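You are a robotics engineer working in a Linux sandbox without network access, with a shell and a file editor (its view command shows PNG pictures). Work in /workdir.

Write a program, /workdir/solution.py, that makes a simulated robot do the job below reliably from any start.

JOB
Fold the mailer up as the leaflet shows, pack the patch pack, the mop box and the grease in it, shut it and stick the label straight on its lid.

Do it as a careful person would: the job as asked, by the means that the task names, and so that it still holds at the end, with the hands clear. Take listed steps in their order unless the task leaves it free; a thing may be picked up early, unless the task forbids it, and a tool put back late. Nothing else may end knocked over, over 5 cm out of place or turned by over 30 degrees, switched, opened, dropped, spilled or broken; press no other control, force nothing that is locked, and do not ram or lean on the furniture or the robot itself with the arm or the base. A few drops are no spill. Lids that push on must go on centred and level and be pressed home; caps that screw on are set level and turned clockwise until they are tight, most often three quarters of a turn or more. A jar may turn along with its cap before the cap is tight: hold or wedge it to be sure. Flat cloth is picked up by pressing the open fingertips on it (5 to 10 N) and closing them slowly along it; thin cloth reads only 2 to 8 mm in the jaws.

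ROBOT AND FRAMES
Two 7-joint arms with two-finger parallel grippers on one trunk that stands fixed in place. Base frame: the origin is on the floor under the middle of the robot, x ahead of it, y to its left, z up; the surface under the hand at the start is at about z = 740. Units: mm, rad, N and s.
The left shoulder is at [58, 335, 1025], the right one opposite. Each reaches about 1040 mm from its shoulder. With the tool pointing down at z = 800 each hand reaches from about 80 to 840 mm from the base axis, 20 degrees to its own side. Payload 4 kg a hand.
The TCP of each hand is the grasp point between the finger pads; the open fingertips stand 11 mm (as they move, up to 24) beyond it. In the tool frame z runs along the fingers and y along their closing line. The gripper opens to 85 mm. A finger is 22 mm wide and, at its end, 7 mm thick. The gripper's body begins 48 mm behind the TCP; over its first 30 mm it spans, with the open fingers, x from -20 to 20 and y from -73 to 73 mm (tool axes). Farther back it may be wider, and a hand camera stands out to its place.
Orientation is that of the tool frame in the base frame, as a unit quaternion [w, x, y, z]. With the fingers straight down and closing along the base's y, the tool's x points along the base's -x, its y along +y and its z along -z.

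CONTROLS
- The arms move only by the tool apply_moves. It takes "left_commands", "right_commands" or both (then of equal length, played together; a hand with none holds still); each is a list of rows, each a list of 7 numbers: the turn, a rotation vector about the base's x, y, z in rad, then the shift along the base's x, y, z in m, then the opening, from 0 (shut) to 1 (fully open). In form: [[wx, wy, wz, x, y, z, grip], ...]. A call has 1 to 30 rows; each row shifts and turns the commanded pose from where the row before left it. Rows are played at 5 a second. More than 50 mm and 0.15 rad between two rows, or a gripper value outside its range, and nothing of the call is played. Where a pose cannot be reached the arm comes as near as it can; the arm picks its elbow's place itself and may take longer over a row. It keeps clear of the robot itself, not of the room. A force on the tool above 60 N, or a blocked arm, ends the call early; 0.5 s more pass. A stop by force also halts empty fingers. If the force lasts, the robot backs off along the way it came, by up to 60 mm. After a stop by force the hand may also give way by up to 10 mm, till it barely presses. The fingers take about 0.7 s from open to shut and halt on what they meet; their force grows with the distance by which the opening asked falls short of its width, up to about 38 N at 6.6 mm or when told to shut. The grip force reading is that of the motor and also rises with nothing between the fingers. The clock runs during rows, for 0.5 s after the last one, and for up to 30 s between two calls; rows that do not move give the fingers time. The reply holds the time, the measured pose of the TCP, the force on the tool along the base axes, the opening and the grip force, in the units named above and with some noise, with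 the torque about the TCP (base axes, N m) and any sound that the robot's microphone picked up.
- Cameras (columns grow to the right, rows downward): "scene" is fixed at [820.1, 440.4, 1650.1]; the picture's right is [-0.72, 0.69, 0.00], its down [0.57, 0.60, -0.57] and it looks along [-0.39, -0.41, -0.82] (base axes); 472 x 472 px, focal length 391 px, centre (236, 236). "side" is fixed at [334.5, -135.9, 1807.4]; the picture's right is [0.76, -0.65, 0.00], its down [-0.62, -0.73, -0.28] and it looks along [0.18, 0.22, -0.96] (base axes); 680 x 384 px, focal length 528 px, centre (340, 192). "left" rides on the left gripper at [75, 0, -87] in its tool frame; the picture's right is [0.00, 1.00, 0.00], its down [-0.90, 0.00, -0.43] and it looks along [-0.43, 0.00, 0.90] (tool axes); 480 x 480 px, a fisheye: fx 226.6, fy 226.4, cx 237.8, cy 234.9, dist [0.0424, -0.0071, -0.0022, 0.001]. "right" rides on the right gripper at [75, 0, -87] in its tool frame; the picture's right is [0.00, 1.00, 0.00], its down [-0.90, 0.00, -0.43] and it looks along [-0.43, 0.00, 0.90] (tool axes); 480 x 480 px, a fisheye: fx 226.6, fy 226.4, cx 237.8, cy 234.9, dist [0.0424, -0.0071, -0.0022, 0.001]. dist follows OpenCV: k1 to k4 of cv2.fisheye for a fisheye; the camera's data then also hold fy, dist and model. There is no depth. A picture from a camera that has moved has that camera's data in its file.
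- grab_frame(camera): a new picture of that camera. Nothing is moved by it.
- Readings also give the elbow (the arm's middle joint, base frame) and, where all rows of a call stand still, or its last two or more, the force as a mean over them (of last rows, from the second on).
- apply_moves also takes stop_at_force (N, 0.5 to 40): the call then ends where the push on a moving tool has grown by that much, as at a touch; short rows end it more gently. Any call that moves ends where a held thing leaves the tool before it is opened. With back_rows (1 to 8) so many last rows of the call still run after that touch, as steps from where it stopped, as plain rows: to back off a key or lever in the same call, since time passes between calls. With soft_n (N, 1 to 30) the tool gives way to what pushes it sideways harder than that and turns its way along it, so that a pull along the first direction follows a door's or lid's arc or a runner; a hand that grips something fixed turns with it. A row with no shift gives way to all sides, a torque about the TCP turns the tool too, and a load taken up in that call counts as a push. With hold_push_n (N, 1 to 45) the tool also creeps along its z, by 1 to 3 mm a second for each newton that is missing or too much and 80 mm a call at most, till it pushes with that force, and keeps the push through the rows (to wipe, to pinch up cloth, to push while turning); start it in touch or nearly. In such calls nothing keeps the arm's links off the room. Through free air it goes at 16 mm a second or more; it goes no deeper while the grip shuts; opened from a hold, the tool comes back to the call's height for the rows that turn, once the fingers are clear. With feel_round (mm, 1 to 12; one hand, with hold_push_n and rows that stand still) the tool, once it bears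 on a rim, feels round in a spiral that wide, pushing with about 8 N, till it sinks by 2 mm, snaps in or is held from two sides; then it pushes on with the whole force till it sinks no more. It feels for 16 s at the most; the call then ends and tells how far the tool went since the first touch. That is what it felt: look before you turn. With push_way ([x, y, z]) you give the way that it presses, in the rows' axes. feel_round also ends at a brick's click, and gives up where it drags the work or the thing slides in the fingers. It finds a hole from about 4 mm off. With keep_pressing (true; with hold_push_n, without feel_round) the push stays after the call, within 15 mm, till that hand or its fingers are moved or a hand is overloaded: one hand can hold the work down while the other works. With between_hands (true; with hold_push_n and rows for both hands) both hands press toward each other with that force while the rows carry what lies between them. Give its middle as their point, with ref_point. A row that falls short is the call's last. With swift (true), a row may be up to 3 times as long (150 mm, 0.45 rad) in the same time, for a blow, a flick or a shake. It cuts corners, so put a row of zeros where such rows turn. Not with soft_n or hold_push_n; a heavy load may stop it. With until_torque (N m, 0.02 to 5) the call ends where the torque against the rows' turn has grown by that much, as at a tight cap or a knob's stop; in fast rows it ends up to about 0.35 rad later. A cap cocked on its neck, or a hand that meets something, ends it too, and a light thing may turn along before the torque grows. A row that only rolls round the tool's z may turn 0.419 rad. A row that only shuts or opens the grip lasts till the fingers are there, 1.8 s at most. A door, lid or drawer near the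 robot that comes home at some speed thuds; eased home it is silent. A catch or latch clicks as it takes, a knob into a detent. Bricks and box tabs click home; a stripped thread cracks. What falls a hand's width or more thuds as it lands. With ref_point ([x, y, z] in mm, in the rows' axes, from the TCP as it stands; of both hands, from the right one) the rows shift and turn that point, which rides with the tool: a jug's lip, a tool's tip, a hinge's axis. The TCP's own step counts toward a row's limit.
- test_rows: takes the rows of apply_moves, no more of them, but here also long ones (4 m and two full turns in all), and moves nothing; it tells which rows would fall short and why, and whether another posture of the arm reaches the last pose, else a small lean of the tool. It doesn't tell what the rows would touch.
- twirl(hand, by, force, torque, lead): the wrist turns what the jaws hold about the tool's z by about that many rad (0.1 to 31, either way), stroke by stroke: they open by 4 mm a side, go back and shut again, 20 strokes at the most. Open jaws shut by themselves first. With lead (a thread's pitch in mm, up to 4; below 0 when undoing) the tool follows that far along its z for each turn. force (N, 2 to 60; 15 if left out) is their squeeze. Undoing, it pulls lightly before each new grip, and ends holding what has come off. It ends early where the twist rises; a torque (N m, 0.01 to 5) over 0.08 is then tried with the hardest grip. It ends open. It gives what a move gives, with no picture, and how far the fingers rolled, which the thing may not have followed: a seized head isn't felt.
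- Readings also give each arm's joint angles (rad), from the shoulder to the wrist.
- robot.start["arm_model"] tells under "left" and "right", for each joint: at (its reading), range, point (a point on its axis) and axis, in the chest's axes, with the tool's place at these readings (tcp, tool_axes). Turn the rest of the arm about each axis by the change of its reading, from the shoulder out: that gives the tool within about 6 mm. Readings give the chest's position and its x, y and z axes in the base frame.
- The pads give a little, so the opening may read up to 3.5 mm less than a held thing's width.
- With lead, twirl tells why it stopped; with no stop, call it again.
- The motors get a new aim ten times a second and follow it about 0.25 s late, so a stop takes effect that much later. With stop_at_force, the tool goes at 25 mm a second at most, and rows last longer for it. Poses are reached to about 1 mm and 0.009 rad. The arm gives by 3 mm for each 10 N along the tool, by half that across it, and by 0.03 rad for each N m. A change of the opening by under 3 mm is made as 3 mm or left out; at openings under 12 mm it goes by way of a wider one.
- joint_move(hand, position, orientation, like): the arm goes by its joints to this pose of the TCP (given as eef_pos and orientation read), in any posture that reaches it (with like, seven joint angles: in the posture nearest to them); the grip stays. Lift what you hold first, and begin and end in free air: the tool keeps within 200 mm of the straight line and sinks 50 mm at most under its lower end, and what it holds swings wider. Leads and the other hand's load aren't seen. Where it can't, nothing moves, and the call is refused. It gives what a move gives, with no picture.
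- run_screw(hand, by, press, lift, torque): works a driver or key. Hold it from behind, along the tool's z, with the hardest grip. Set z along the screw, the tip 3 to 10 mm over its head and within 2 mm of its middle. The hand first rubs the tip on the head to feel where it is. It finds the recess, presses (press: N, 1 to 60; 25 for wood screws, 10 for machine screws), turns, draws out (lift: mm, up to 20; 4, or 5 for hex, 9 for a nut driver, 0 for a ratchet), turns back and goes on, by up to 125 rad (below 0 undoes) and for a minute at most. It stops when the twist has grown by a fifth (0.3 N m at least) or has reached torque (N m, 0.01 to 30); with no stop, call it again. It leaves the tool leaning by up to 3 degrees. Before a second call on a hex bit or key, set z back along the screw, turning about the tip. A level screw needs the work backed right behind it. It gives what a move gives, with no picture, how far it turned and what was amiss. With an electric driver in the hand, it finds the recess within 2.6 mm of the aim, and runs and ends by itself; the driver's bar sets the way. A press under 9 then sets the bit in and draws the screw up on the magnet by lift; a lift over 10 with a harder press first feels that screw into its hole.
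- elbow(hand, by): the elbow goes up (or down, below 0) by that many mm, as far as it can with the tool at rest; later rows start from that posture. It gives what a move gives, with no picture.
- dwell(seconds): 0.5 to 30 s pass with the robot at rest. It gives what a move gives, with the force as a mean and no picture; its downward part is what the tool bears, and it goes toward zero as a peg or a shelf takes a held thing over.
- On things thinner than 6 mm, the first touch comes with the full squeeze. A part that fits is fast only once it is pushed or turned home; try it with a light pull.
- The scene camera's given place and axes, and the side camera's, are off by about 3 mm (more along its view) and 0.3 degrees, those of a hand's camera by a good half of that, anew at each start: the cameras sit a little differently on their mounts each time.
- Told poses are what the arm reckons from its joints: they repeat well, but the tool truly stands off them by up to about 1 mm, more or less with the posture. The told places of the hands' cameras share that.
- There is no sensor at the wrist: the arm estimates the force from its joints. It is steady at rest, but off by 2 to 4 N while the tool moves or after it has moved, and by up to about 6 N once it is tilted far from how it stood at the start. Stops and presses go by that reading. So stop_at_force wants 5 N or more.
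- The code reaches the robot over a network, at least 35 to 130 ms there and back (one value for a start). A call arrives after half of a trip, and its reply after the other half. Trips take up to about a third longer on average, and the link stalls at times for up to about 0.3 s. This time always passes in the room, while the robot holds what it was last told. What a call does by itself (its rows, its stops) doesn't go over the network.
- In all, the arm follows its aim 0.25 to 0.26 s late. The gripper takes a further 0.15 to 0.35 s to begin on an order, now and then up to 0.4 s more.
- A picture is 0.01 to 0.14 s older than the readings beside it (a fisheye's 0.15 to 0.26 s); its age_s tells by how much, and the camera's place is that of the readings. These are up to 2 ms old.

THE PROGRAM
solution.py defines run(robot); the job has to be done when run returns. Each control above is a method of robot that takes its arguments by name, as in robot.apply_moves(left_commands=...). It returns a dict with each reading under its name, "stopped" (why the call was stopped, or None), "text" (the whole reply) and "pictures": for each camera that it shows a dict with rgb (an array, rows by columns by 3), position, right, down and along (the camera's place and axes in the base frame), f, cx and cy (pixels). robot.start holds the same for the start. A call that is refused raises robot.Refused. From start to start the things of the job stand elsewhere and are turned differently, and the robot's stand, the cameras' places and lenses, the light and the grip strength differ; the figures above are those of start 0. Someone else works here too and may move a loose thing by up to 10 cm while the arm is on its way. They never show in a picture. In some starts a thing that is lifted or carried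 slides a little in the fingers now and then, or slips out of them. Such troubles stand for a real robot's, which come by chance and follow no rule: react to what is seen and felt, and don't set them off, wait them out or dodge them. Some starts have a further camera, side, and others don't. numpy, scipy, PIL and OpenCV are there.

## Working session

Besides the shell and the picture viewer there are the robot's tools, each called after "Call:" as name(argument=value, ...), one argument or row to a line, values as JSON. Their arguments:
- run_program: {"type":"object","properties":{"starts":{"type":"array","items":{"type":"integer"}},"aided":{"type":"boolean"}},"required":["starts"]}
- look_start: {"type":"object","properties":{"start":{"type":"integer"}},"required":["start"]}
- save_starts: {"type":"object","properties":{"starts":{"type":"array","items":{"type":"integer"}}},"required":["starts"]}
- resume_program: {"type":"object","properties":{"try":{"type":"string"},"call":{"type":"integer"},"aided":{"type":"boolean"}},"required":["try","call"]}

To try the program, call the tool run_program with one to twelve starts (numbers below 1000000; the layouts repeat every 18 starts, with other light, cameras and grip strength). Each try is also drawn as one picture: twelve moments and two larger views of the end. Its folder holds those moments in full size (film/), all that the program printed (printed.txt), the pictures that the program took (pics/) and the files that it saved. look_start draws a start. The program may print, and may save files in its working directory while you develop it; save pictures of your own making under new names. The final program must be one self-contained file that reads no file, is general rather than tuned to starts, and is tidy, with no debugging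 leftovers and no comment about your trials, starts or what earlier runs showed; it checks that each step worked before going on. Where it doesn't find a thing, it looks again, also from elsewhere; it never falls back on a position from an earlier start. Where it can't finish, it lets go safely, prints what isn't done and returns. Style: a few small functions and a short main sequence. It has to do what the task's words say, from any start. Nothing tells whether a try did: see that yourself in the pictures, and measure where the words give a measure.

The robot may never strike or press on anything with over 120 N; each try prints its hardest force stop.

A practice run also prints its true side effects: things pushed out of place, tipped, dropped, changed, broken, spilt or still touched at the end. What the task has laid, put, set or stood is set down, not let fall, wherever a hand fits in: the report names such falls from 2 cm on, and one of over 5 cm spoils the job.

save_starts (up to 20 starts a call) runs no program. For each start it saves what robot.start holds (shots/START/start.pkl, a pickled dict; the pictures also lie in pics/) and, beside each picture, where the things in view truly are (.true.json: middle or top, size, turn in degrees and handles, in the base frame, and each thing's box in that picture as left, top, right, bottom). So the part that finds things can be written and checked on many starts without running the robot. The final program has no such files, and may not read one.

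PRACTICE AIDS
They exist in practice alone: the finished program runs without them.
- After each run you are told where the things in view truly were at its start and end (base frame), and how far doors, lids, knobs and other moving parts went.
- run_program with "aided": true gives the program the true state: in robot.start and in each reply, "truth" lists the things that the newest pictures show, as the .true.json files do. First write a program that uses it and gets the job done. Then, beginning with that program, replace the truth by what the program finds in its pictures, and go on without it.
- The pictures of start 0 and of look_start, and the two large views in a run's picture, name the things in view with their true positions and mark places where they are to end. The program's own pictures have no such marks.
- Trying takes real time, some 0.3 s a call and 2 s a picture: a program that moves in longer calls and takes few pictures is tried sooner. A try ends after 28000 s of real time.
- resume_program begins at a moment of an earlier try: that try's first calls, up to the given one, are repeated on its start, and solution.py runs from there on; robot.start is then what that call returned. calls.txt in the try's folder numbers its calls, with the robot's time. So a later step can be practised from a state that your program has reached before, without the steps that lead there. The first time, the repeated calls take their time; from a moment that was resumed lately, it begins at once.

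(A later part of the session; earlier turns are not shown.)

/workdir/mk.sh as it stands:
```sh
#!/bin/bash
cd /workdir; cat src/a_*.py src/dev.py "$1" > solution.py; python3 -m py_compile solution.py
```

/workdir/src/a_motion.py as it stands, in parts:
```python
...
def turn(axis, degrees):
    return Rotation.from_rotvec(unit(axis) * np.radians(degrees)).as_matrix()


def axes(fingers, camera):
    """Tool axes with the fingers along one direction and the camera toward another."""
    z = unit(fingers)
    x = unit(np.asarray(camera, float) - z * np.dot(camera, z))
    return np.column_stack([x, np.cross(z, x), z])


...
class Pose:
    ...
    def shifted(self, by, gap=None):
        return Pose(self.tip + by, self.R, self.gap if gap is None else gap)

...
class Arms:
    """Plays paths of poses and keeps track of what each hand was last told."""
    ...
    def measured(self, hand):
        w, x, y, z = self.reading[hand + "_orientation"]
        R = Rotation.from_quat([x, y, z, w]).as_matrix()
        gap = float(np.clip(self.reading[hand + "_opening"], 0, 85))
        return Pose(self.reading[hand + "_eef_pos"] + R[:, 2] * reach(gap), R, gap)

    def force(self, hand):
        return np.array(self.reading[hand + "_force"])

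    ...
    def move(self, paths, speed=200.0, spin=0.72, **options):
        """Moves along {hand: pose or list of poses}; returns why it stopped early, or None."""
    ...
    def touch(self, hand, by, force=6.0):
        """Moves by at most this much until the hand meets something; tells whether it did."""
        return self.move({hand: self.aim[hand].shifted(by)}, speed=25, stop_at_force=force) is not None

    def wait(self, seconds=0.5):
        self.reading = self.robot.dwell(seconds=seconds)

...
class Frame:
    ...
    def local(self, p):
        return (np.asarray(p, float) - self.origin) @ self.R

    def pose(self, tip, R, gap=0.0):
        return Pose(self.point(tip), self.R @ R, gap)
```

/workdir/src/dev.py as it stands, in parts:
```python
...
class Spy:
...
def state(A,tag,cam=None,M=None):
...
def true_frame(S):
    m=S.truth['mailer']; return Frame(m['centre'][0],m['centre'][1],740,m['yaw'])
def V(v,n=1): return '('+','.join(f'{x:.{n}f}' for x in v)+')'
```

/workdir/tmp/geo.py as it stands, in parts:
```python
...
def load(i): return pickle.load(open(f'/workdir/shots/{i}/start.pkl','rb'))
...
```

```bash
cd /workdir; cat > tmp/e1.py <<'E'
def run(robot):
    S=Spy(robot); A=Arms(S); M=true_frame(S)
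    D=axes(-Z,-Y); RH=turn(Y,35)@D; U=-25
    A.move({'right':M.pose([U,22,60],RH),'left':M.pose([U,-135,60],D)})
    A.move({'right':M.pose([U,22,14],RH),'left':M.pose([U,-135,8],D)})
    A.touch('right',-20*Z); A.touch('left',-20*Z)
    A.move({'right':A.aim['right'].shifted(M.R@[3,-10,-22])})
    state(A,'start','left',M)
    z0=M.local(A.aim['left'].tip)[2]
    def P(a,r,R=D,off=1.5):
        a=np.radians(a); e=np.array([U,-56.5-r*np.cos(a)-off*np.sin(a),z0+r*np.sin(a)+1.5-off*np.cos(a)])
        return M.pose(e+R[:,0]*11,R)
    def sh(t):
        q=S.seen; f=A.force('left')@M.R
        print(t,q['mailer front wall']['now'],V(f),V(M.local(q['mailer']['centre'])),q['mailer']['yaw'],V(M.local(A.measured('left').tip)-M.local(A.aim['left'].tip)))
        return q['mailer front wall']['now']
    for i in (20,26):
        A.move({'left':P(0,57.5).shifted(M.R@[0,i,0])},speed=40); sh(0)
        for a in (8,14,18,22,26,32,40,50,60):
            j=i*np.interp(a,[25,60],[1,.5])
            A.move({'left':P(a,57.5).shifted(M.R@[0,j*np.cos(np.radians(a)),-j*np.sin(np.radians(a))*.5])},speed=40)
            if sh(a)<1: break
        else: break
        A.move({'left':[P(20,80),P(0,80)]})
    def Q(a): return P(a,48,turn(X,np.interp(a,[40,90,170],[20,5,25]))@D)
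    def back(top):
        A.move({'left':[Q(a) for a in np.arange(top,15,-10)]},speed=120); sh('rel')
    if sh('end')<20: return
    A.move({'left':[P(30,75),P(10,75),P(10,48)]},speed=80); sh('rel')
    A.move({'left':[Q(a) for a in np.arange(20,61,4)]},speed=120)
    for top in (90,120,140,160,172):
        A.move({'left':[Q(a) for a in np.arange(60,top+1,4)]},speed=120); sh(f'fold {top}'); back(top)
    A.move({'left':[Q(a) for a in np.arange(60,173,4)]},speed=120); A.wait(10); sh('held'); back(172); A.wait(30); sh('much later')
E
./mk.sh tmp/e1.py
```

```text
(no output)
```

Call:
run_program(
  starts=[2],
  aided=true,
)

```text
start 2: the program ran to its end; ended at 16 s after 16 calls; force stops 0; side effects: order box is still touched; picture: runs/014_start2/film.png
truly, at the start (base frame, mm): mailer middle [513.0, 11.0, 741.0], turned -86.0 degrees; patch pack middle [447.0, 342.0, 749.0], turned -74.0 degrees; mailer inside top [517.0, 12.0, 743.0], turned -86.0 degrees; mop box middle [643.0, 298.0, 748.0], turned 56.0 degrees; grease middle [442.0, -358.0, 750.0], turned 132.0 degrees; label middle [603.0, -298.0, 816.0], turned -112.0 degrees; mailer left wall top middle [503.0, 171.0, 742.0], turned to -0.0 degrees (shut 90.0, open 0.0); mailer left outer wall middle [505.0, 139.0, 741.0], turned to 0.0 degrees (shut 90.0, open 0.0); mailer left inner wall middle [501.0, 203.0, 742.0], turned to -0.0 degrees (shut 90.0, open 0.0); mailer left back ear middle [589.0, 136.0, 742.0], turned to 0.0 degrees (shut 90.0, open 0.0); mailer left front ear middle [421.0, 126.0, 741.0], turned to -0.0 degrees (shut 90.0, open 0.0); mailer right inner wall middle [525.0, -180.0, 741.0], turned to 0.0 degrees (shut 90.0, open 0.0); mailer right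 wall top middle [523.0, -148.0, 741.0], turned to 0.0 degrees (shut 90.0, open 0.0); mailer right outer wall middle [521.0, -116.0, 741.0], turned to -0.0 degrees (shut 90.0, open 0.0); mailer right front ear middle [436.0, -113.0, 741.0], turned to -0.0 degrees (shut 90.0, open 0.0); mailer left lid wing middle [676.0, 130.0, 742.0], turned to 0.0 degrees (shut 90.0, open 0.0)
truly, at the end (base frame, mm): mailer middle [520.0, 11.0, 741.0], turned -87.0 degrees; patch pack middle [447.0, 342.0, 749.0], turned -74.0 degrees; mailer inside top [524.0, 12.0, 743.0], turned -87.0 degrees; mop box middle [643.0, 298.0, 748.0], turned 56.0 degrees; grease middle [442.0, -358.0, 750.0], turned 132.0 degrees; label middle [603.0, -298.0, 816.0], turned -112.0 degrees; mailer front wall middle [436.0, 6.0, 744.0], turned to 5.7 degrees (shut 90.0, open 0.0); mailer back wall middle [606.0, 17.0, 742.0], turned to 0.2 degrees (shut 90.0, open 0.0); mailer left front ear middle [430.0, 126.0, 744.0], turned to 0.2 degrees (shut 90.0, open 0.0); mailer left outer wall middle [513.0, 139.0, 742.0], turned to 0.3 degrees (shut 90.0, open 0.0); mailer left back ear middle [597.0, 136.0, 742.0], turned to 0.3 degrees (shut 90.0, open 0.0); mailer right outer wall middle [528.0, -116.0, 742.0], turned to 0.8 degrees (shut 90.0, open 0.0); mailer right back ear middle [612.0, -103.0, 742.0], turned to 0.0 degrees (shut 90.0, open 0.0); mailer left wall top middle [511.0, 171.0, 742.0], turned to -0.1 degrees (shut 90.0, open 0.0); mailer lid middle [690.0, 21.0, 742.0], turned to -0.3 degrees (shut 90.0, open 0.0); mailer right front ear middle [444.0, -113.0, 744.0], turned to 0.0 degrees (shut 90.0, open 0.0)
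truly, parts that move: mailer left wall top turns from 90 (shut) to 0 (open) degrees: -0 at the start, -0.1 to -0 on the way, -0.1 at the end; mailer left outer wall turns from 90 (shut) to 0 (open) degrees: 0 at the start, 0 to 0.3 on the way, 0.3 at the end; mailer left inner wall turns from 90 (shut) to 0 (open) degrees: -0 at the start, -0 to -0 on the way, -0 at the end; mailer left back ear turns from 90 (shut) to 0 (open) degrees: 0 at the start, 0 to 0.3 on the way, 0.3 at the end; mailer left front ear turns from 90 (shut) to 0 (open) degrees: -0 at the start, -0 to 0.2 on the way, 0.2 at the end; mailer right inner wall turns from 90 (shut) to 0 (open) degrees: 0 at the start, 0 to 0 on the way, 0 at the end; mailer right wall top turns from 90 (shut) to 0 (open) degrees: 0 at the start, 0 to 0 on the way, 0 at the end; mailer right outer wall turns from 90 (shut) to 0 (open) degrees: -0 at the start, -0 to 0.8 on the way, 0.8 at the end
   [3] stopped in row 4 (right hand): touch
   [4] stopped in row 4 (left hand): touch
[6] start: M(513,11,741) -86 t0 |  |l (-24.8,-135.2,-0.1) d(0.2,-0.2,0.1) f(1,-1,-0) g0 |r (-24.6,22.4,4.1) d(-2.6,10.4,20.7) f(-1,4,31) g0
0 0.0 (0.0,-18.5,3.6) (0.5,7.0,1.0) -87.0 (0.1,-12.9,0.1)
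8 3.2 (0.7,-17.8,-2.1) (0.5,7.0,1.0) -87.0 (-0.1,-12.7,-3.3)
14 8.1 (-0.1,-17.2,-1.7) (0.5,7.0,1.0) -87.0 (0.2,-12.6,-3.3)
18 11.0 (0.5,-17.6,-2.9) (0.5,7.0,1.0) -87.0 (-0.1,-12.7,-3.6)
22 14.3 (0.1,-17.4,-2.8) (0.5,7.0,1.0) -87.0 (-0.0,-12.8,-3.5)
26 17.7 (-0.1,-16.9,-1.8) (0.6,8.0,1.0) -87.0 (0.1,-12.7,-3.0)
32 24.3 (1.1,-13.9,-0.5) (0.6,8.0,1.0) -87.0 (0.0,-10.8,-1.7)
40 5.7 (0.7,-0.2,-1.9) (0.6,8.0,1.0) -87.0 (-0.2,-0.4,-0.1)
50 5.7 (2.0,-0.4,-0.7) (0.5,7.0,1.0) -87.0 (0.2,-0.8,0.9)
60 5.7 (1.5,-1.2,-0.7) (0.5,7.0,1.0) -87.0 (0.5,-0.2,0.0)
end 5.7 (1.5,-1.2,-0.7) (0.5,7.0,1.0) -87.0 (0.5,-0.2,0.0)
```

```bash
cd /workdir; cat > tmp/e1.py <<'E'
def run(robot):
    S=Spy(robot); A=Arms(S); M=true_frame(S)
    D=axes(-Z,-Y); RH=turn(Y,35)@D; U=-25
    A.move({'right':M.pose([U,22,60],RH),'left':M.pose([U,-135,60],D)})
    A.move({'right':M.pose([U,22,14],RH),'left':M.pose([U,-135,8],D)})
    A.touch('right',-20*Z); A.touch('left',-20*Z)
    A.move({'right':A.aim['right'].shifted(M.R@[3,-10,-24])})
    state(A,'start','left',M)
    z0=M.local(A.aim['left'].tip)[2]; H=-56.5
    def P(a,r,R=D,off=1.5):
        a=np.radians(a); e=np.array([U,H-r*np.cos(a)-off*np.sin(a),z0+r*np.sin(a)+1.5-off*np.cos(a)])
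        return M.pose(e+R[:,0]*11,R)
    def sh(t):
        q=S.seen; f=A.force('left')@M.R
        print(t,q['mailer front wall']['now'],V(f),V(M.local(q['mailer']['centre'])),q['mailer']['yaw'],V(M.local(A.measured('left').tip)-M.local(A.aim['left'].tip)))
        return q['mailer front wall']['now']
    A.move({'left':P(0,57.5).shifted(M.R@[0,20,0])},speed=40); state(A,'push',None,M)
    H=M.local(A.measured('left').tip)[1]+11+57.5; print(H)
    for a in (10,20,30,40,50,60):
        A.move({'left':[P(b,57.5-11.5,off=-1.5) for b in (a-5,a)]},speed=40); sh(a)
    A.move({'left':[P(50,50),P(40,54),P(30,60),P(30,75),P(10,75),P(10,48)]},speed=80); 
    if sh('rel')<15: return
    H=M.local(S.seen['mailer']['centre'])[1]-56.5
    def Q(a): return P(a,48,turn(X,np.interp(a,[40,90,170],[20,5,25]))@D)
    def back(top):
        A.move({'left':[Q(a) for a in np.arange(top,15,-10)]},speed=120); sh('rel')
    A.move({'left':[Q(a) for a in np.arange(20,61,4)]},speed=120)
    for top in (90,120,140,160,172):
        A.move({'left':[Q(a) for a in np.arange(60,top+1,4)]},speed=120); sh(f'fold {top}'); back(top)
    A.move({'left':[Q(a) for a in np.arange(60,173,4)]},speed=120); A.wait(10); sh('held'); back(172); A.wait(30); sh('much later')
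E
./mk.sh tmp/e1.py
```

```text
(no output)
```

Call:
run_program(
  starts=[2],
  aided=true,
)

```text
start 2: the program ran to its end; ended at 17 s after 14 calls; force stops 1, the hardest at 60 N; side effects: order box is still touched; picture: runs/015_start2/film.png
truly, at the start (base frame, mm): mailer middle [513.0, 11.0, 741.0], turned -86.0 degrees; patch pack middle [447.0, 342.0, 749.0], turned -74.0 degrees; mailer inside top [517.0, 12.0, 743.0], turned -86.0 degrees; mop box middle [643.0, 298.0, 748.0], turned 56.0 degrees; grease middle [442.0, -358.0, 750.0], turned 132.0 degrees; label middle [603.0, -298.0, 816.0], turned -112.0 degrees; mailer left wall top middle [503.0, 171.0, 742.0], turned to -0.0 degrees (shut 90.0, open 0.0); mailer left outer wall middle [505.0, 139.0, 741.0], turned to 0.0 degrees (shut 90.0, open 0.0); mailer left inner wall middle [501.0, 203.0, 742.0], turned to -0.0 degrees (shut 90.0, open 0.0); mailer left back ear middle [589.0, 136.0, 742.0], turned to 0.0 degrees (shut 90.0, open 0.0); mailer left front ear middle [421.0, 126.0, 741.0], turned to -0.0 degrees (shut 90.0, open 0.0); mailer right inner wall middle [525.0, -180.0, 741.0], turned to 0.0 degrees (shut 90.0, open 0.0); mailer right wall top middle [523.0, -148.0, 741.0], turned to 0.0 degrees (shut 90.0, open 0.0); mailer right outer wall middle [521.0, -116.0, 741.0], turned to -0.0 degrees (shut 90.0, open 0.0); mailer right front ear middle [436.0, -113.0, 741.0], turned to -0.0 degrees (shut 90.0, open 0.0); mailer left lid wing middle [676.0, 130.0, 742.0], turned to 0.0 degrees (shut 90.0, open 0.0)
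truly, at the end (base frame, mm): mailer middle [521.0, 13.0, 741.0], turned -87.0 degrees; patch pack middle [447.0, 342.0, 749.0], turned -74.0 degrees; mailer inside top [525.0, 13.0, 743.0], turned -87.0 degrees; mop box middle [643.0, 298.0, 748.0], turned 56.0 degrees; grease middle [442.0, -358.0, 750.0], turned 132.0 degrees; label middle [603.0, -298.0, 816.0], turned -112.0 degrees; mailer front wall middle [436.0, 8.0, 742.0], turned to 0.1 degrees (shut 90.0, open 0.0); mailer back wall middle [606.0, 17.0, 742.0], turned to 0.1 degrees (shut 90.0, open 0.0); mailer left front ear middle [430.0, 128.0, 742.0], turned to 0.3 degrees (shut 90.0, open 0.0); mailer left outer wall middle [514.0, 140.0, 742.0], turned to 0.4 degrees (shut 90.0, open 0.0); mailer left back ear middle [599.0, 137.0, 742.0], turned to 0.3 degrees (shut 90.0, open 0.0); mailer right outer wall middle [528.0, -114.0, 742.0], turned to 0.4 degrees (shut 90.0, open 0.0); mailer right back ear middle [611.0, -102.0, 742.0], turned to 0.0 degrees (shut 90.0, open 0.0); mailer right front ear middle [443.0, -111.0, 742.0], turned to 0.0 degrees (shut 90.0, open 0.0); mailer left wall top middle [512.0, 172.0, 742.0], turned to -0.0 degrees (shut 90.0, open 0.0); mailer lid middle [690.0, 22.0, 742.0], turned to -0.1 degrees (shut 90.0, open 0.0)
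truly, parts that move: mailer left wall top turns from 90 (shut) to 0 (open) degrees: -0 at the start, -0 to -0 on the way, -0 at the end; mailer left outer wall turns from 90 (shut) to 0 (open) degrees: 0 at the start, 0 to 0.4 on the way, 0.4 at the end; mailer left inner wall turns from 90 (shut) to 0 (open) degrees: -0 at the start, -0 to -0 on the way, -0 at the end; mailer left back ear turns from 90 (shut) to 0 (open) degrees: 0 at the start, 0 to 0.3 on the way, 0.3 at the end; mailer left front ear turns from 90 (shut) to 0 (open) degrees: -0 at the start, -0 to 0.3 on the way, 0.3 at the end; mailer right inner wall turns from 90 (shut) to 0 (open) degrees: 0 at the start, 0 to 0 on the way, 0 at the end; mailer right wall top turns from 90 (shut) to 0 (open) degrees: 0 at the start, 0 to 0 on the way, 0 at the end; mailer right outer wall turns from 90 (shut) to 0 (open) degrees: -0 at the start, -0 to 0.5 on the way, 0.4 at the end
   [3] stopped in row 4 (right hand): touch
   [4] stopped in row 4 (left hand): touch
[6] start: M(513,12,741) -86 t0 |  |l (-25.6,-135.4,-0.1) d(-0.6,-0.4,0.1) f(0,-2,-1) g0 |r (-24.8,21.5,3.9) d(-2.8,9.5,22.6) f(0,2,35) g0
   [7] stops so far: 1, the hardest at 60 N
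   [7] stopped in row 4 (right hand): the force on the tool passed its limit at 60 N (the readings are from after the stop); the commanded pose is now the measured one
[7] push: M(521,12,741) -87 t0 |  |l (-26.1,-122.7,0.1) d(-1.1,-0.6,0.3) f(1,-1,-1) g0 |r (-24.3,23.9,5.3) d(-2.3,11.9,23.9) f(-1,-0,4) g0
-54.155828599157516
   [8] stops so far: 1, the hardest at 60 N
10 0.1 (0.8,-1.5,-1.4) (-1.4,8.1,1.0) -87.0 (-1.6,-0.5,-0.0)
   [9] stops so far: 1, the hardest at 60 N
20 0.1 (0.9,-1.7,-1.6) (-1.4,8.1,1.0) -87.0 (-0.9,-0.4,0.1)
   [10] stops so far: 1, the hardest at 60 N
30 0.1 (0.3,-2.0,-1.9) (-1.4,8.1,1.0) -87.0 (-1.1,-0.3,-0.1)
   [11] stops so far: 1, the hardest at 60 N
40 0.1 (0.7,-1.0,-1.7) (-1.4,8.1,1.0) -87.0 (-0.7,-0.1,0.2)
   [12] stops so far: 1, the hardest at 60 N
50 0.1 (0.8,0.0,-1.8) (-1.4,8.1,1.0) -87.0 (-1.3,-0.4,0.4)
   [13] stops so far: 1, the hardest at 60 N
60 0.1 (1.6,-0.1,-1.1) (-1.4,8.1,1.0) -87.0 (-0.6,-0.7,0.0)
   [14] stops so far: 1, the hardest at 60 N
rel 0.1 (1.6,-2.0,-1.2) (-1.4,8.1,1.0) -87.0 (-1.5,-0.9,-0.0)
```

```bash
cd /workdir; ls; cat src/a_motion.py; cat src/dev.py; cat mk.sh; cat tmp/hand.py; cat tmp/geo.py
```

```text
__pycache__
mk.sh
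pics
runs
shots
solution.py
src
start0
tmp
import numpy as np
import cv2
from scipy.spatial.transform import Rotation

HANDS = ("left", "right")
X, Y, Z = np.eye(3)


def unit(v):
    v = np.asarray(v, float)
    return v / np.linalg.norm(v)


def turn(axis, degrees):
    return Rotation.from_rotvec(unit(axis) * np.radians(degrees)).as_matrix()


def axes(fingers, camera):
    """Tool axes with the fingers along one direction and the camera toward another."""
    z = unit(fingers)
    x = unit(np.asarray(camera, float) - z * np.dot(camera, z))
    return np.column_stack([x, np.cross(z, x), z])


def reach(gap):
    """How far the fingertips stand beyond the TCP at this opening."""
    return np.sqrt(57.5 ** 2 - (gap / 2 - 5.6) ** 2) - 33.2


class Pose:
    """A hand's place: the point between its fingertips, its axes and its opening."""

    def __init__(self, tip, R, gap=0.0):
        self.tip, self.R, self.gap = np.array(tip, float), np.array(R, float), float(gap)

    @property
    def tcp(self):
        return self.tip - self.R[:, 2] * reach(self.gap)

    def shifted(self, by, gap=None):
        return Pose(self.tip + by, self.R, self.gap if gap is None else gap)

    def toward(self, other, share):
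        spin = Rotation.from_matrix(other.R @ self.R.T).as_rotvec()
        return Pose(self.tip + share * (other.tip - self.tip),
                    Rotation.from_rotvec(share * spin).as_matrix() @ self.R,
                    self.gap + share * (other.gap - self.gap))


def angle_between(a, b):
    return np.linalg.norm(Rotation.from_matrix(a @ b.T).as_rotvec())


class Arms:
    """Plays paths of poses and keeps track of what each hand was last told."""

    def __init__(self, robot):
        self.robot, self.reading = robot, robot.start
        self.aim = {hand: self.measured(hand) for hand in HANDS}

    def measured(self, hand):
        w, x, y, z = self.reading[hand + "_orientation"]
        R = Rotation.from_quat([x, y, z, w]).as_matrix()
        gap = float(np.clip(self.reading[hand + "_opening"], 0, 85))
        return Pose(self.reading[hand + "_eef_pos"] + R[:, 2] * reach(gap), R, gap)

    def force(self, hand):
        return np.array(self.reading[hand + "_force"])

    def steps(self, paths, speed, spin):
        """Cuts the hands' paths, leg by leg together, into rows of one fifth of a second."""
        last = {hand: self.aim[hand] for hand in paths}
        rows = []
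        for leg in range(max(map(len, paths.values()))):
            goal = {hand: path[min(leg, len(path) - 1)] for hand, path in paths.items()}
            count = max(max(np.linalg.norm(goal[h].tip - last[h].tip) / (speed / 5),
                            np.linalg.norm(goal[h].tcp - last[h].tcp) / 45,
                            angle_between(goal[h].R, last[h].R) / min(0.145, spin / 5),
                            abs(goal[h].gap - last[h].gap) / 22) for h in paths)
            count = max(1, int(np.ceil(count - 1e-6)))
            rows += [{h: last[h].toward(goal[h], (i + 1) / count) for h in paths} for i in range(count)]
            last = goal
        return rows

    def move(self, paths, speed=200.0, spin=0.72, **options):
        """Moves along {hand: pose or list of poses}; returns why it stopped early, or None."""
        paths = {hand: [path] if isinstance(path, Pose) else list(path) for hand, path in paths.items()}
        rows = self.steps(paths, speed, spin)
        for first in range(0, len(rows), 30):
            part = rows[first:first + 30]
            commands = {}
            for hand in paths:
                chain = [self.aim[hand]] + [row[hand] for row in part]
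                commands[hand + "_commands"] = [
                    [*Rotation.from_matrix(b.R @ a.R.T).as_rotvec().tolist(),
                     *((b.tcp - a.tcp) / 1000).tolist(), float(np.clip(b.gap / 85, 0, 1))]
                    for a, b in zip(chain, chain[1:])]
            self.reading = self.robot.apply_moves(**commands, **options)
            stopped = self.reading["stopped"]
            for hand in paths:
                if stopped:
                    self.aim[hand] = self.nearest([self.aim[hand]] + [row[hand] for row in part], hand)
                else:
                    self.aim[hand] = part[-1][hand]
            if stopped:
                return stopped
        return None

    def nearest(self, chain, hand):
        """The pose on an interrupted path at which the hand came to rest."""
        now = self.measured(hand)
        fine = [a.toward(b, s) for a, b in zip(chain, chain[1:]) for s in np.linspace(0, 1, 41)]
        return min(fine, key=lambda p: np.linalg.norm(p.tcp - now.tcp) + 60 * angle_between(p.R, now.R))

    def touch(self, hand, by, force=6.0):
        """Moves by at most this much until the hand meets something; tells whether it did."""
        return self.move({hand: self.aim[hand].shifted(by)}, speed=25, stop_at_force=force) is not None

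    def wait(self, seconds=0.5):
        self.reading = self.robot.dwell(seconds=seconds)

    def look(self, camera):
        return self.robot.grab_frame(camera=camera)["pictures"][camera]


class Frame:
    """The mailer's frame: u to its right, v toward its lid, w up from the table."""

    def __init__(self, x, y, z, yaw):
        self.origin, self.yaw = np.array([x, y, z], float), float(yaw)
        self.R = turn(Z, yaw)

    def point(self, p):
        return self.origin + np.asarray(p, float) @ self.R.T

    def local(self, p):
        return (np.asarray(p, float) - self.origin) @ self.R

    def pose(self, tip, R, gap=0.0):
        return Pose(self.point(tip), self.R @ R, gap)

# ---- development aids
import pickle, os, re
np.set_printoptions(precision=1,suppress=True,linewidth=200)
SHORT={'mailer front wall':'F','mailer back wall':'B','mailer lid':'lid','mailer tuck flap':'tuck'}
for s,c in(('left','l'),('right','r')):
    for n,k in(('front ear','FE'),('back ear','BE'),('outer wall','O'),('wall top','T'),('inner wall','I'),('lid wing','W')): SHORT[f'mailer {s} {n}']=c+k
class Spy:
    def __init__(s,robot,n0=0): s._r=robot; s.n=n0; s.start=robot.start; s.Refused=robot.Refused; s.truth={}; s.note(robot.start); s.seen={}; s.log=[]
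    def note(s,r):
        s.seen={t['name']:t for t in r.get('truth',[])}; s.truth.update(s.seen)
    def __getattr__(s,name):
        f=getattr(s._r,name)
        def call(**kw):
            r=f(**kw); s.n+=1; s.note(r)
            if 'left_eef_pos' in r: s.log.append((s.n,name,{k:v for k,v in r.items() if k not in('pictures','text')}))
            for line in r['text'].split('\n'):
                if not re.match(r'(time|left_|right_|chest |taken|(left|right) joints allow)',line) and name!='test_rows': print(f'   [{s.n}] '+line.replace('the force on the tool changed by as much as was asked; the commanded pose now lies on the row\'s line, as far along as the tool got','touch')[:170])
            return r
        return call
def state(A,tag,cam=None,M=None):
    S=A.robot
    if cam: 
        for c in cam.split(): S.grab_frame(camera=c)
    t=S.seen; m=t.get('mailer')
    s=f'[{S.n}] {tag}: '
    if m: s+=f"M{V(m['centre'],0)} {m['yaw']:.0f} t{m['tilt']} | "
    s+=' '.join(f"{SHORT[n]}={t[n]['now']:.0f}" for n in SHORT if n in t and abs(t[n]['now'])>.5)
    for h in HANDS:
        p=A.measured(h); d=p.tip-A.aim[h].tip
        if M is not None: s+=f' |{h[0]} {V(M.local(p.tip))} d{V(d@M.R)} f{V(A.force(h)@M.R,0)} g{p.gap:.0f}'
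    print(s)
def true_frame(S):
    m=S.truth['mailer']; return Frame(m['centre'][0],m['centre'][1],740,m['yaw'])
def V(v,n=1): return '('+','.join(f'{x:.{n}f}' for x in v)+')'
#!/bin/bash
cd /workdir; cat src/a_*.py src/dev.py "$1" > solution.py; python3 -m py_compile solution.py
import numpy as np
def bar(p,q,r,hx):
    "box around a link in the tool's y-z plane"
    p,q=np.array(p,float),np.array(q,float); d=q-p; L=np.linalg.norm(d); d/=L
    R=np.array([[1,0,0],[0,d[1],d[0]],[0,-d[0],d[1]]])
    return np.array([0,*(p+q)/2]),R,np.array([hx,r,L/2+r*.8])
def box(lo,hi): lo,hi=np.array(lo,float),np.array(hi,float); return (lo+hi)/2,np.eye(3),(hi-lo)/2
def hand_boxes(gap):
    "name -> (centre, R, half) in the TCP frame"
    B={}; z0=-138.4
    s=(gap/2-5.6)/57.5; a=np.arcsin(s); da=np.radians(40.06)-a
    J=np.array([13.2+57.5*s,60.9+57.5*np.cos(a)+z0]); K=J+[18,-6.5]
    Dv=np.array([30.6,54.9+z0]); C=Dv+[31.5*np.cos(da)+4.1*np.sin(da),31.5*np.sin(da)-4.1*np.cos(da)]
    tip=J[1]+44.5
    for n,m in(('+',1),('-',-1)):
        f=lambda p:(m*p[0],p[1])
        y0,y1=sorted((m*gap/2,m*(gap/2+7.3)))
        B['pad'+n]=box([-11,y0,tip-37.5],[11,y1,tip])
        y0,y1=sorted((m*gap/2,m*(gap/2+12.5))); B['heel'+n]=box([-9,y0,tip-42],[9,y1,tip-7])
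        B['follower'+n]=bar(f(J),f(K),6,13.5)
        B['spring'+n]=bar(f((13.2,60.9+z0)),f(J),5.5,19.5)
        B['coupler'+n]=bar(f(C),f(K),5.5,13.5)
        B['driver'+n]=bar(f(Dv),f(C),7,12)
    B['palm']=box([-20,-42,-100],[20,42,-66])
    B['body']=box([-37,-38,-150],[37,38,-88])
    B['wrist']=box([-39,-39,-360],[39,39,-150])
    B['camera']=box([62,-16,-120],[102,16,-82])
    B['bracket']=box([35,-6,-128],[75,6,-102])
    B['block']=box([-53,-20,-122],[-35,20,-85])
    B['vision']=box([40,-46,-165],[88,46,-138])
    return B
CORN=np.array([[i,j,k] for i in(-1,1) for j in(-1,1) for k in(-1,1)])
EDGES=[(a,b) for a in range(8) for b in range(a) if bin(a^b).count('1')==1]
def corners(b): return b[0]+(CORN*b[2])@b[1].T
import numpy as np, cv2, pickle, json
def project(pic,P):
    P=np.asarray(P,float); d=P-np.asarray(pic['position'])
    x=d@np.asarray(pic['right']); y=d@np.asarray(pic['down']); z=d@np.asarray(pic['along'])
    if 'dist' in pic:
        r=np.hypot(x,y)+1e-9; th=np.arctan2(r,z); k=pic['dist']
        td=th*(1+k[0]*th**2+k[1]*th**4+k[2]*th**6+k[3]*th**8)
        return np.stack([pic['cx']+pic['f']*td*x/r,pic['cy']+pic['fy']*td*y/r],-1)
    return np.stack([pic['cx']+pic['f']*x/z,pic['cy']+pic['f']*y/z],-1)
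def ortho(pic,x0,x1,y0,y1,z,s=1.0):
    xs=np.arange(x1,x0,-1/s); ys=np.arange(y1,y0,-1/s)
    X,Y=np.meshgrid(xs,ys,indexing='ij')
    uv=project(pic,np.stack([X,Y,np.full_like(X,z)],-1)).astype(np.float32)
    return cv2.remap(pic['rgb'],uv[...,0],uv[...,1],cv2.INTER_CUBIC)
def load(i): return pickle.load(open(f'/workdir/shots/{i}/start.pkl','rb'))
def loadpic(path):
    d=json.load(open(path[:-4]+'.json')); d['rgb']=cv2.imread(path)[...,::-1].copy(); return d
def ray(pic,uv):
    uv=np.asarray(uv,float)
    x=(uv[...,0]-pic['cx'])/pic['f']; y=(uv[...,1]-pic['cy'])/pic.get('fy',pic['f'])
    if 'dist' in pic:
        td=np.hypot(x,y)+1e-9; th=td.copy(); k=pic['dist']
        for _ in range(10): th=td/(1+k[0]*th**2+k[1]*th**4+k[2]*th**6+k[3]*th**8)
        d=np.stack([np.sin(th)*x/td,np.sin(th)*y/td,np.cos(th)],-1)
    else: d=np.stack([x,y,np.ones_like(x)],-1)
    d=d@np.array([pic['right'],pic['down'],pic['along']]); return d/np.linalg.norm(d,axis=-1,keepdims=True)
def tri(obs):
    A=np.zeros((3,3)); b=np.zeros(3)
    for pic,uv in obs:
        d=ray(pic,uv); M=np.eye(3)-np.outer(d,d); A+=M; b+=M@np.array(pic['position'])
    return np.linalg.solve(A,b)
def plane(pic,o,u,v,nu,nv,s):
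    U,V=np.meshgrid(np.arange(0,nu,1/s),np.arange(0,nv,1/s))
    uv=project(pic,np.asarray(o)+U[...,None]*np.asarray(u)+V[...,None]*np.asarray(v)).astype(np.float32)
    return cv2.remap(pic['rgb'],uv[...,0],uv[...,1],cv2.INTER_CUBIC)
```

```bash
cd /workdir; cat tmp/e1.py; ls runs; ls shots/0; ls shots/0/pics; cat shots/0/pics/000_scene.true.json | head -c 6000
```

```text
def run(robot):
    S=Spy(robot); A=Arms(S); M=true_frame(S)
    D=axes(-Z,-Y); RH=turn(Y,35)@D; U=-25
    A.move({'right':M.pose([U,22,60],RH),'left':M.pose([U,-135,60],D)})
    A.move({'right':M.pose([U,22,14],RH),'left':M.pose([U,-135,8],D)})
    A.touch('right',-20*Z); A.touch('left',-20*Z)
    A.move({'right':A.aim['right'].shifted(M.R@[3,-10,-24])})
    state(A,'start','left',M)
    z0=M.local(A.aim['left'].tip)[2]; H=-56.5
    def P(a,r,R=D,off=1.5):
        a=np.radians(a); e=np.array([U,H-r*np.cos(a)-off*np.sin(a),z0+r*np.sin(a)+1.5-off*np.cos(a)])
        return M.pose(e+R[:,0]*11,R)
    def sh(t):
        q=S.seen; f=A.force('left')@M.R
        print(t,q['mailer front wall']['now'],V(f),V(M.local(q['mailer']['centre'])),q['mailer']['yaw'],V(M.local(A.measured('left').tip)-M.local(A.aim['left'].tip)))
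        return q['mailer front wall']['now']
    A.move({'left':P(0,57.5).shifted(M.R@[0,20,0])},speed=40); state(A,'push',None,M)
    H=M.local(A.measured('left').tip)[1]+11+57.5; print(H)
    for a in (10,20,30,40,50,60):
        A.move({'left':[P(b,57.5-11.5,off=-1.5) for b in (a-5,a)]},speed=40); sh(a)
    A.move({'left':[P(50,50),P(40,54),P(30,60),P(30,75),P(10,75),P(10,48)]},speed=80); 
    if sh('rel')<15: return
    H=M.local(S.seen['mailer']['centre'])[1]-56.5
    def Q(a): return P(a,48,turn(X,np.interp(a,[40,90,170],[20,5,25]))@D)
    def back(top):
        A.move({'left':[Q(a) for a in np.arange(top,15,-10)]},speed=120); sh('rel')
    A.move({'left':[Q(a) for a in np.arange(20,61,4)]},speed=120)
    for top in (90,120,140,160,172):
        A.move({'left':[Q(a) for a in np.arange(60,top+1,4)]},speed=120); sh(f'fold {top}'); back(top)
    A.move({'left':[Q(a) for a in np.arange(60,173,4)]},speed=120); A.wait(10); sh('held'); back(172); A.wait(30); sh('much later')
002_start0
003_start0
004_start2
005_start2
006_start2
007_start2
008_start2
009_start2
010_start5
011_start5
012_start11
013_start2
014_start2
015_start2
pics
start.pkl
000_left.json
000_left.png
000_left.true.json
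000_right.json
000_right.png
000_right.true.json
000_scene.json
000_scene.png
000_scene.true.json
000_side.json
000_side.png
000_side.true.json
{"time_s": 0.0, "things": [{"name": "mailer", "centre": [537.0, 48.0, 741.0], "size": [196.0, 113.0, 3.0], "yaw": -53.0, "tilt": 0, "foot_top_z": [740.0, 743.0], "box": [169, 258, 251, 307]}, {"name": "patch pack", "centre": [417.0, 320.0, 749.0], "size": [85.0, 50.0, 18.0], "yaw": 112.0, "tilt": 0, "foot_top_z": [740.0, 758.0], "box": [301, 305, 342, 339]}, {"name": "mailer inside", "top": [540.0, 51.0, 743.0], "size": [152.0, 86.0], "yaw": -53.0}, {"name": "mop box", "centre": [633.0, 349.0, 748.0], "size": [90.0, 40.0, 17.0], "yaw": 144.0, "tilt": 0, "foot_top_z": [740.0, 757.0], "box": [247, 383, 291, 409]}, {"name": "grease", "centre": [414.0, -311.0, 750.0], "size": [85.0, 28.0, 20.0], "yaw": -138.0, "tilt": 0, "foot_top_z": [740.0, 760.0], "box": [156, 169, 170, 194]}, {"name": "label", "centre": [647.0, -322.0, 816.0], "size": [90.0, 60.0, 0.0], "yaw": -62.0, "tilt": 0, "foot_top_z": [815.0, 816.0], "box": [69, 195, 109, 219]}, {"name": "mailer left back ear", "centre": [531.0, 195.0, 741.0], "handles": [[517.0, 208.0, 741.0]], "moves": "turns", "axis": [0.8, 0.6, 0.0], "pivot": [548.0, 176.0, 741.0], "now": 0.0, "shut_open": [90.0, 0.0], "box": [240, 308, 264, 329]}, {"name": "mailer left wall top", "centre": [440.0, 176.0, 741.0], "moves": "turns", "axis": [0.8, 0.6, 0.0], "pivot": [442.0, 173.0, 741.0], "now": 0.0, "shut_open": [90.0, 0.0], "box": [268, 272, 275, 310]}, {"name": "mailer left inner wall", "centre": [421.0, 201.0, 741.0], "handles": [[408.0, 217.0, 741.0]], "moves": "turns", "axis": [0.8, 0.6, 0.0], "pivot": [438.0, 178.0, 741.0], "now": 0.0, "shut_open": [90.0, 0.0], "box": [271, 273, 297, 312]}, {"name":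 "mailer left outer wall", "centre": [460.0, 150.0, 741.0], "moves": "turns", "axis": [0.8, 0.6, 0.0], "pivot": [477.0, 127.0, 741.0], "now": -0.0, "shut_open": [90.0, 0.0], "box": [245, 268, 273, 311]}, {"name": "mailer left lid wing", "centre": [607.0, 237.0, 741.0], "handles": [[605.0, 260.0, 741.0]], "moves": "turns", "axis": [0.8, 0.6, 0.0], "pivot": [618.0, 219.0, 741.0], "now": 0.0, "shut_open": [90.0, 0.0], "box": [230, 329, 254, 371]}, {"name": "mailer left front ear", "centre": [397.0, 93.0, 741.0], "handles": [[389.0, 111.0, 741.0]], "moves": "turns", "axis": [0.8, 0.6, 0.0], "pivot": [411.0, 72.0, 741.0], "now": -0.0, "shut_open": [90.0, 0.0], "box": [250, 251, 271, 270]}, {"name": "mailer back wall", "centre": [605.0, 100.0, 741.0], "moves": "turns", "axis": [0.6, -0.8, 0.0], "pivot": [582.0, 82.0, 741.0], "now": -0.0, "shut_open": [90.0, 0.0], "box": [164, 296, 244, 329]}, {"name": "mailer lid", "centre": [672.0, 151.0, 741.0], "moves": "turns", "axis": [0.6, -0.8, 0.0], "pivot": [628.0, 117.0, 741.0], "now": -0.0, "shut_open": [90.0, 0.0], "box": [155, 317, 237, 374]}, {"name": "mailer right front ear", "centre": [542.0, -98.0, 741.0], "handles": [[557.0, -111.0, 741.0]], "moves": "turns", "axis": [-0.8, -0.6, 0.0], "pivot": [525.0, -80.0, 741.0], "now": -0.0, "shut_open": [90.0, 0.0], "box": [163, 241, 185, 258]}, {"name": "mailer front wall", "centre": [469.0, -3.0, 741.0], "moves": "turns", "axis": [-0.6, 0.8, 0.0], "pivot": [492.0, 14.0, 741.0], "now": 0.0, "shut_open": [90.0, 0.0], "box": [181, 241, 253, 268]}]}
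```

View /workdir/start0/pics/000_left.png

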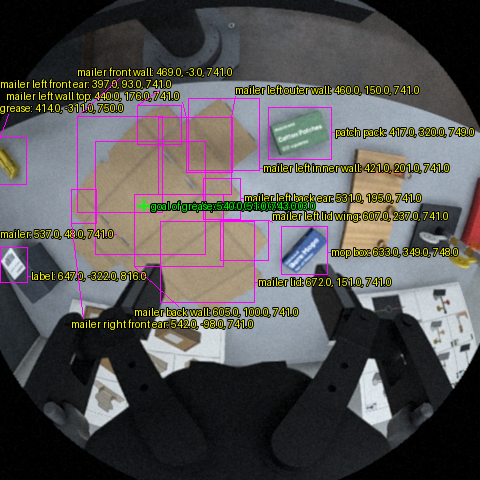

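View /workdir/start0/pics/000_scene.png

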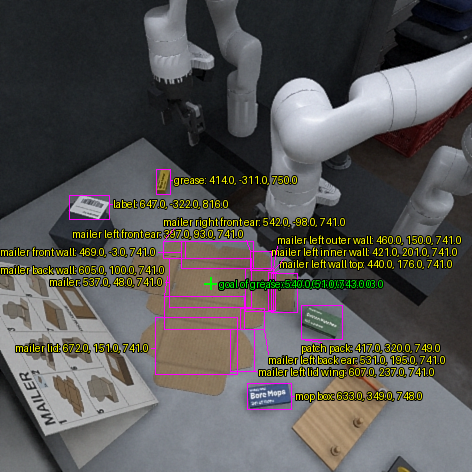

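```bash
cd /workdir; ls tmp pics; python3 - <<'E'
import json,glob
for i in range(18):
    T={}
    for f in glob.glob(f'shots/{i}/pics/*.true.json'):
        for t in json.load(open(f))['things']: T[t['name']]=t
    s=f'{i:2d} side={len(glob.glob(f"shots/{i}/pics/*side.png"))} '
    for n in ['mailer','patch pack','mop box','grease','label']:
        t=T.get(n)
        s+= f"{n[:5]}({t['centre'][0]:.0f},{t['centre'][1]:.0f},{t['centre'][2]:.0f} y{t['yaw']:.0f} {t['size'][0]:.0f}x{t['size'][1]:.0f}x{t['size'][2]:.0f}) " if t else f'{n[:5]}- '
    print(s)
E
```

```text
pics:

tmp:
a.png
b.png
e1.py
g.py
geo.py
hand.py
lib0.py
m_left0.png
m_left1.png
m_right0.png
m_right1.png
m_scene0.png
m_scene1.png
m_side0.png
m_side1.png
mont.py
o.py
o0.png
o1.png
v.py
 0 side=1 maile(537,48,741 y-53 196x113x3) patch(417,320,749 y112 85x50x18) mop b(633,349,748 y144 90x40x17) greas(414,-311,750 y-138 85x28x20) label(647,-322,816 y-62 90x60x0) 
 1 side=1 maile(436,-46,741 y-106 196x113x3) patch(397,239,749 y-7 85x50x18) mop b(505,311,748 y-136 90x40x17) greas(664,-246,750 y-162 85x28x20) label(569,-370,816 y-105 90x60x0) 
 2 side=1 maile(513,11,741 y-86 196x113x3) patch(447,342,749 y-74 85x50x18) mop b(643,298,748 y56 90x40x17) greas(442,-358,750 y132 85x28x20) label(603,-298,816 y-112 90x60x0) 
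 3 side=1 maile(700,21,741 y108 196x113x3) patch(473,372,749 y90 85x50x18) mop b(494,198,748 y158 90x40x17) greas(508,-207,750 y6 85x28x20) label(618,-292,816 y-97 90x60x0) 
 4 side=1 maile(433,39,741 y-113 196x113x3) patch(564,335,749 y-40 85x50x18) mop b(450,368,748 y4 90x40x17) greas(465,-180,750 y-40 85x28x20) label(463,-292,816 y-123 90x60x0) 
 5 side=1 maile(472,7,741 y-90 196x113x3) patch(482,299,749 y-138 85x50x18) mop b(617,242,748 y76 90x40x17) greas(625,-383,750 y-116 85x28x20) label(710,-419,816 y-76 90x60x0) 
 6 side=1 maile(508,17,741 y73 196x113x3) patch(397,326,749 y-86 85x50x18) mop b(546,376,748 y170 90x40x17) greas(369,-291,750 y-125 85x28x20) label(479,-291,816 y-91 90x60x0) 
 7 side=1 maile(494,89,741 y-95 196x113x3) patch(748,287,749 y-80 85x50x18) mop b(573,363,748 y-7 90x40x17) greas(495,-216,750 y-25 85x28x20) label(557,-344,816 y-99 90x60x0) 
 8 side=1 maile(438,-82,741 y-77 196x113x3) patch(589,193,749 y-118 85x50x18) mop b(450,253,748 y36 90x40x17) greas(409,-413,750 y108 85x28x20) label(515,-357,816 y-72 90x60x0) 
 9 side=1 maile(416,-9,741 y-94 196x113x3) patch(390,305,749 y-128 85x50x18) mop b(498,259,748 y5 90x40x17) greas(549,-260,750 y65 85x28x20) label(421,-470,816 y-54 90x60x0) 
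10 side=1 maile(463,-57,741 y-107 196x113x3) patch(542,264,749 y-107 85x50x18) mop b(635,199,748 y-121 90x40x17) greas(433,-342,750 y-15 85x28x20) label(543,-288,816 y-106 90x60x0) 
11 side=1 maile(521,54,741 y-86 196x113x3) patch(576,365,749 y-75 85x50x18) mop b(473,408,748 y77 90x40x17) greas(593,-319,750 y-99 85x28x20) label(659,-306,816 y-69 90x60x0) 
12 side=1 maile(453,-43,741 y102 196x113x3) patch(402,263,749 y-38 85x50x18) mop b(645,224,748 y-95 90x40x17) greas(378,-279,750 y-131 85x28x20) label(647,-331,816 y-80 90x60x0) 
13 side=1 maile(510,-127,741 y-18 196x113x3) patch(358,309,749 y92 85x50x18) mop b(587,254,748 y-108 90x40x17) greas(381,-433,750 y-149 85x28x20) label(533,-400,816 y-90 90x60x0) 
14 side=1 maile(487,-108,741 y-93 196x113x3) patch(559,220,749 y-3 85x50x18) mop b(706,81,748 y-21 90x40x17) greas(472,-456,750 y-100 85x28x20) label(614,-341,816 y-93 90x60x0) 
15 side=1 maile(548,103,741 y-103 196x113x3) patch(451,332,749 y78 85x50x18) mop b(721,328,748 y-91 90x40x17) greas(584,-190,750 y117 85x28x20) label(692,-289,816 y-112 90x60x0) 
16 side=1 maile(449,-16,741 y-90 196x113x3) patch(604,179,749 y-58 85x50x18) mop b(664,294,748 y-84 90x40x17) greas(527,-419,750 y70 85x28x20) label(626,-377,816 y-70 90x60x0) 
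17 side=1 maile(465,83,741 y-123 196x113x3) patch(414,268,749 y-156 85x50x18) mop b(545,352,748 y12 90x40x17) greas(427,-299,750 y163 85x28x20) label(638,-273,816 y-81 90x60x0) 
```

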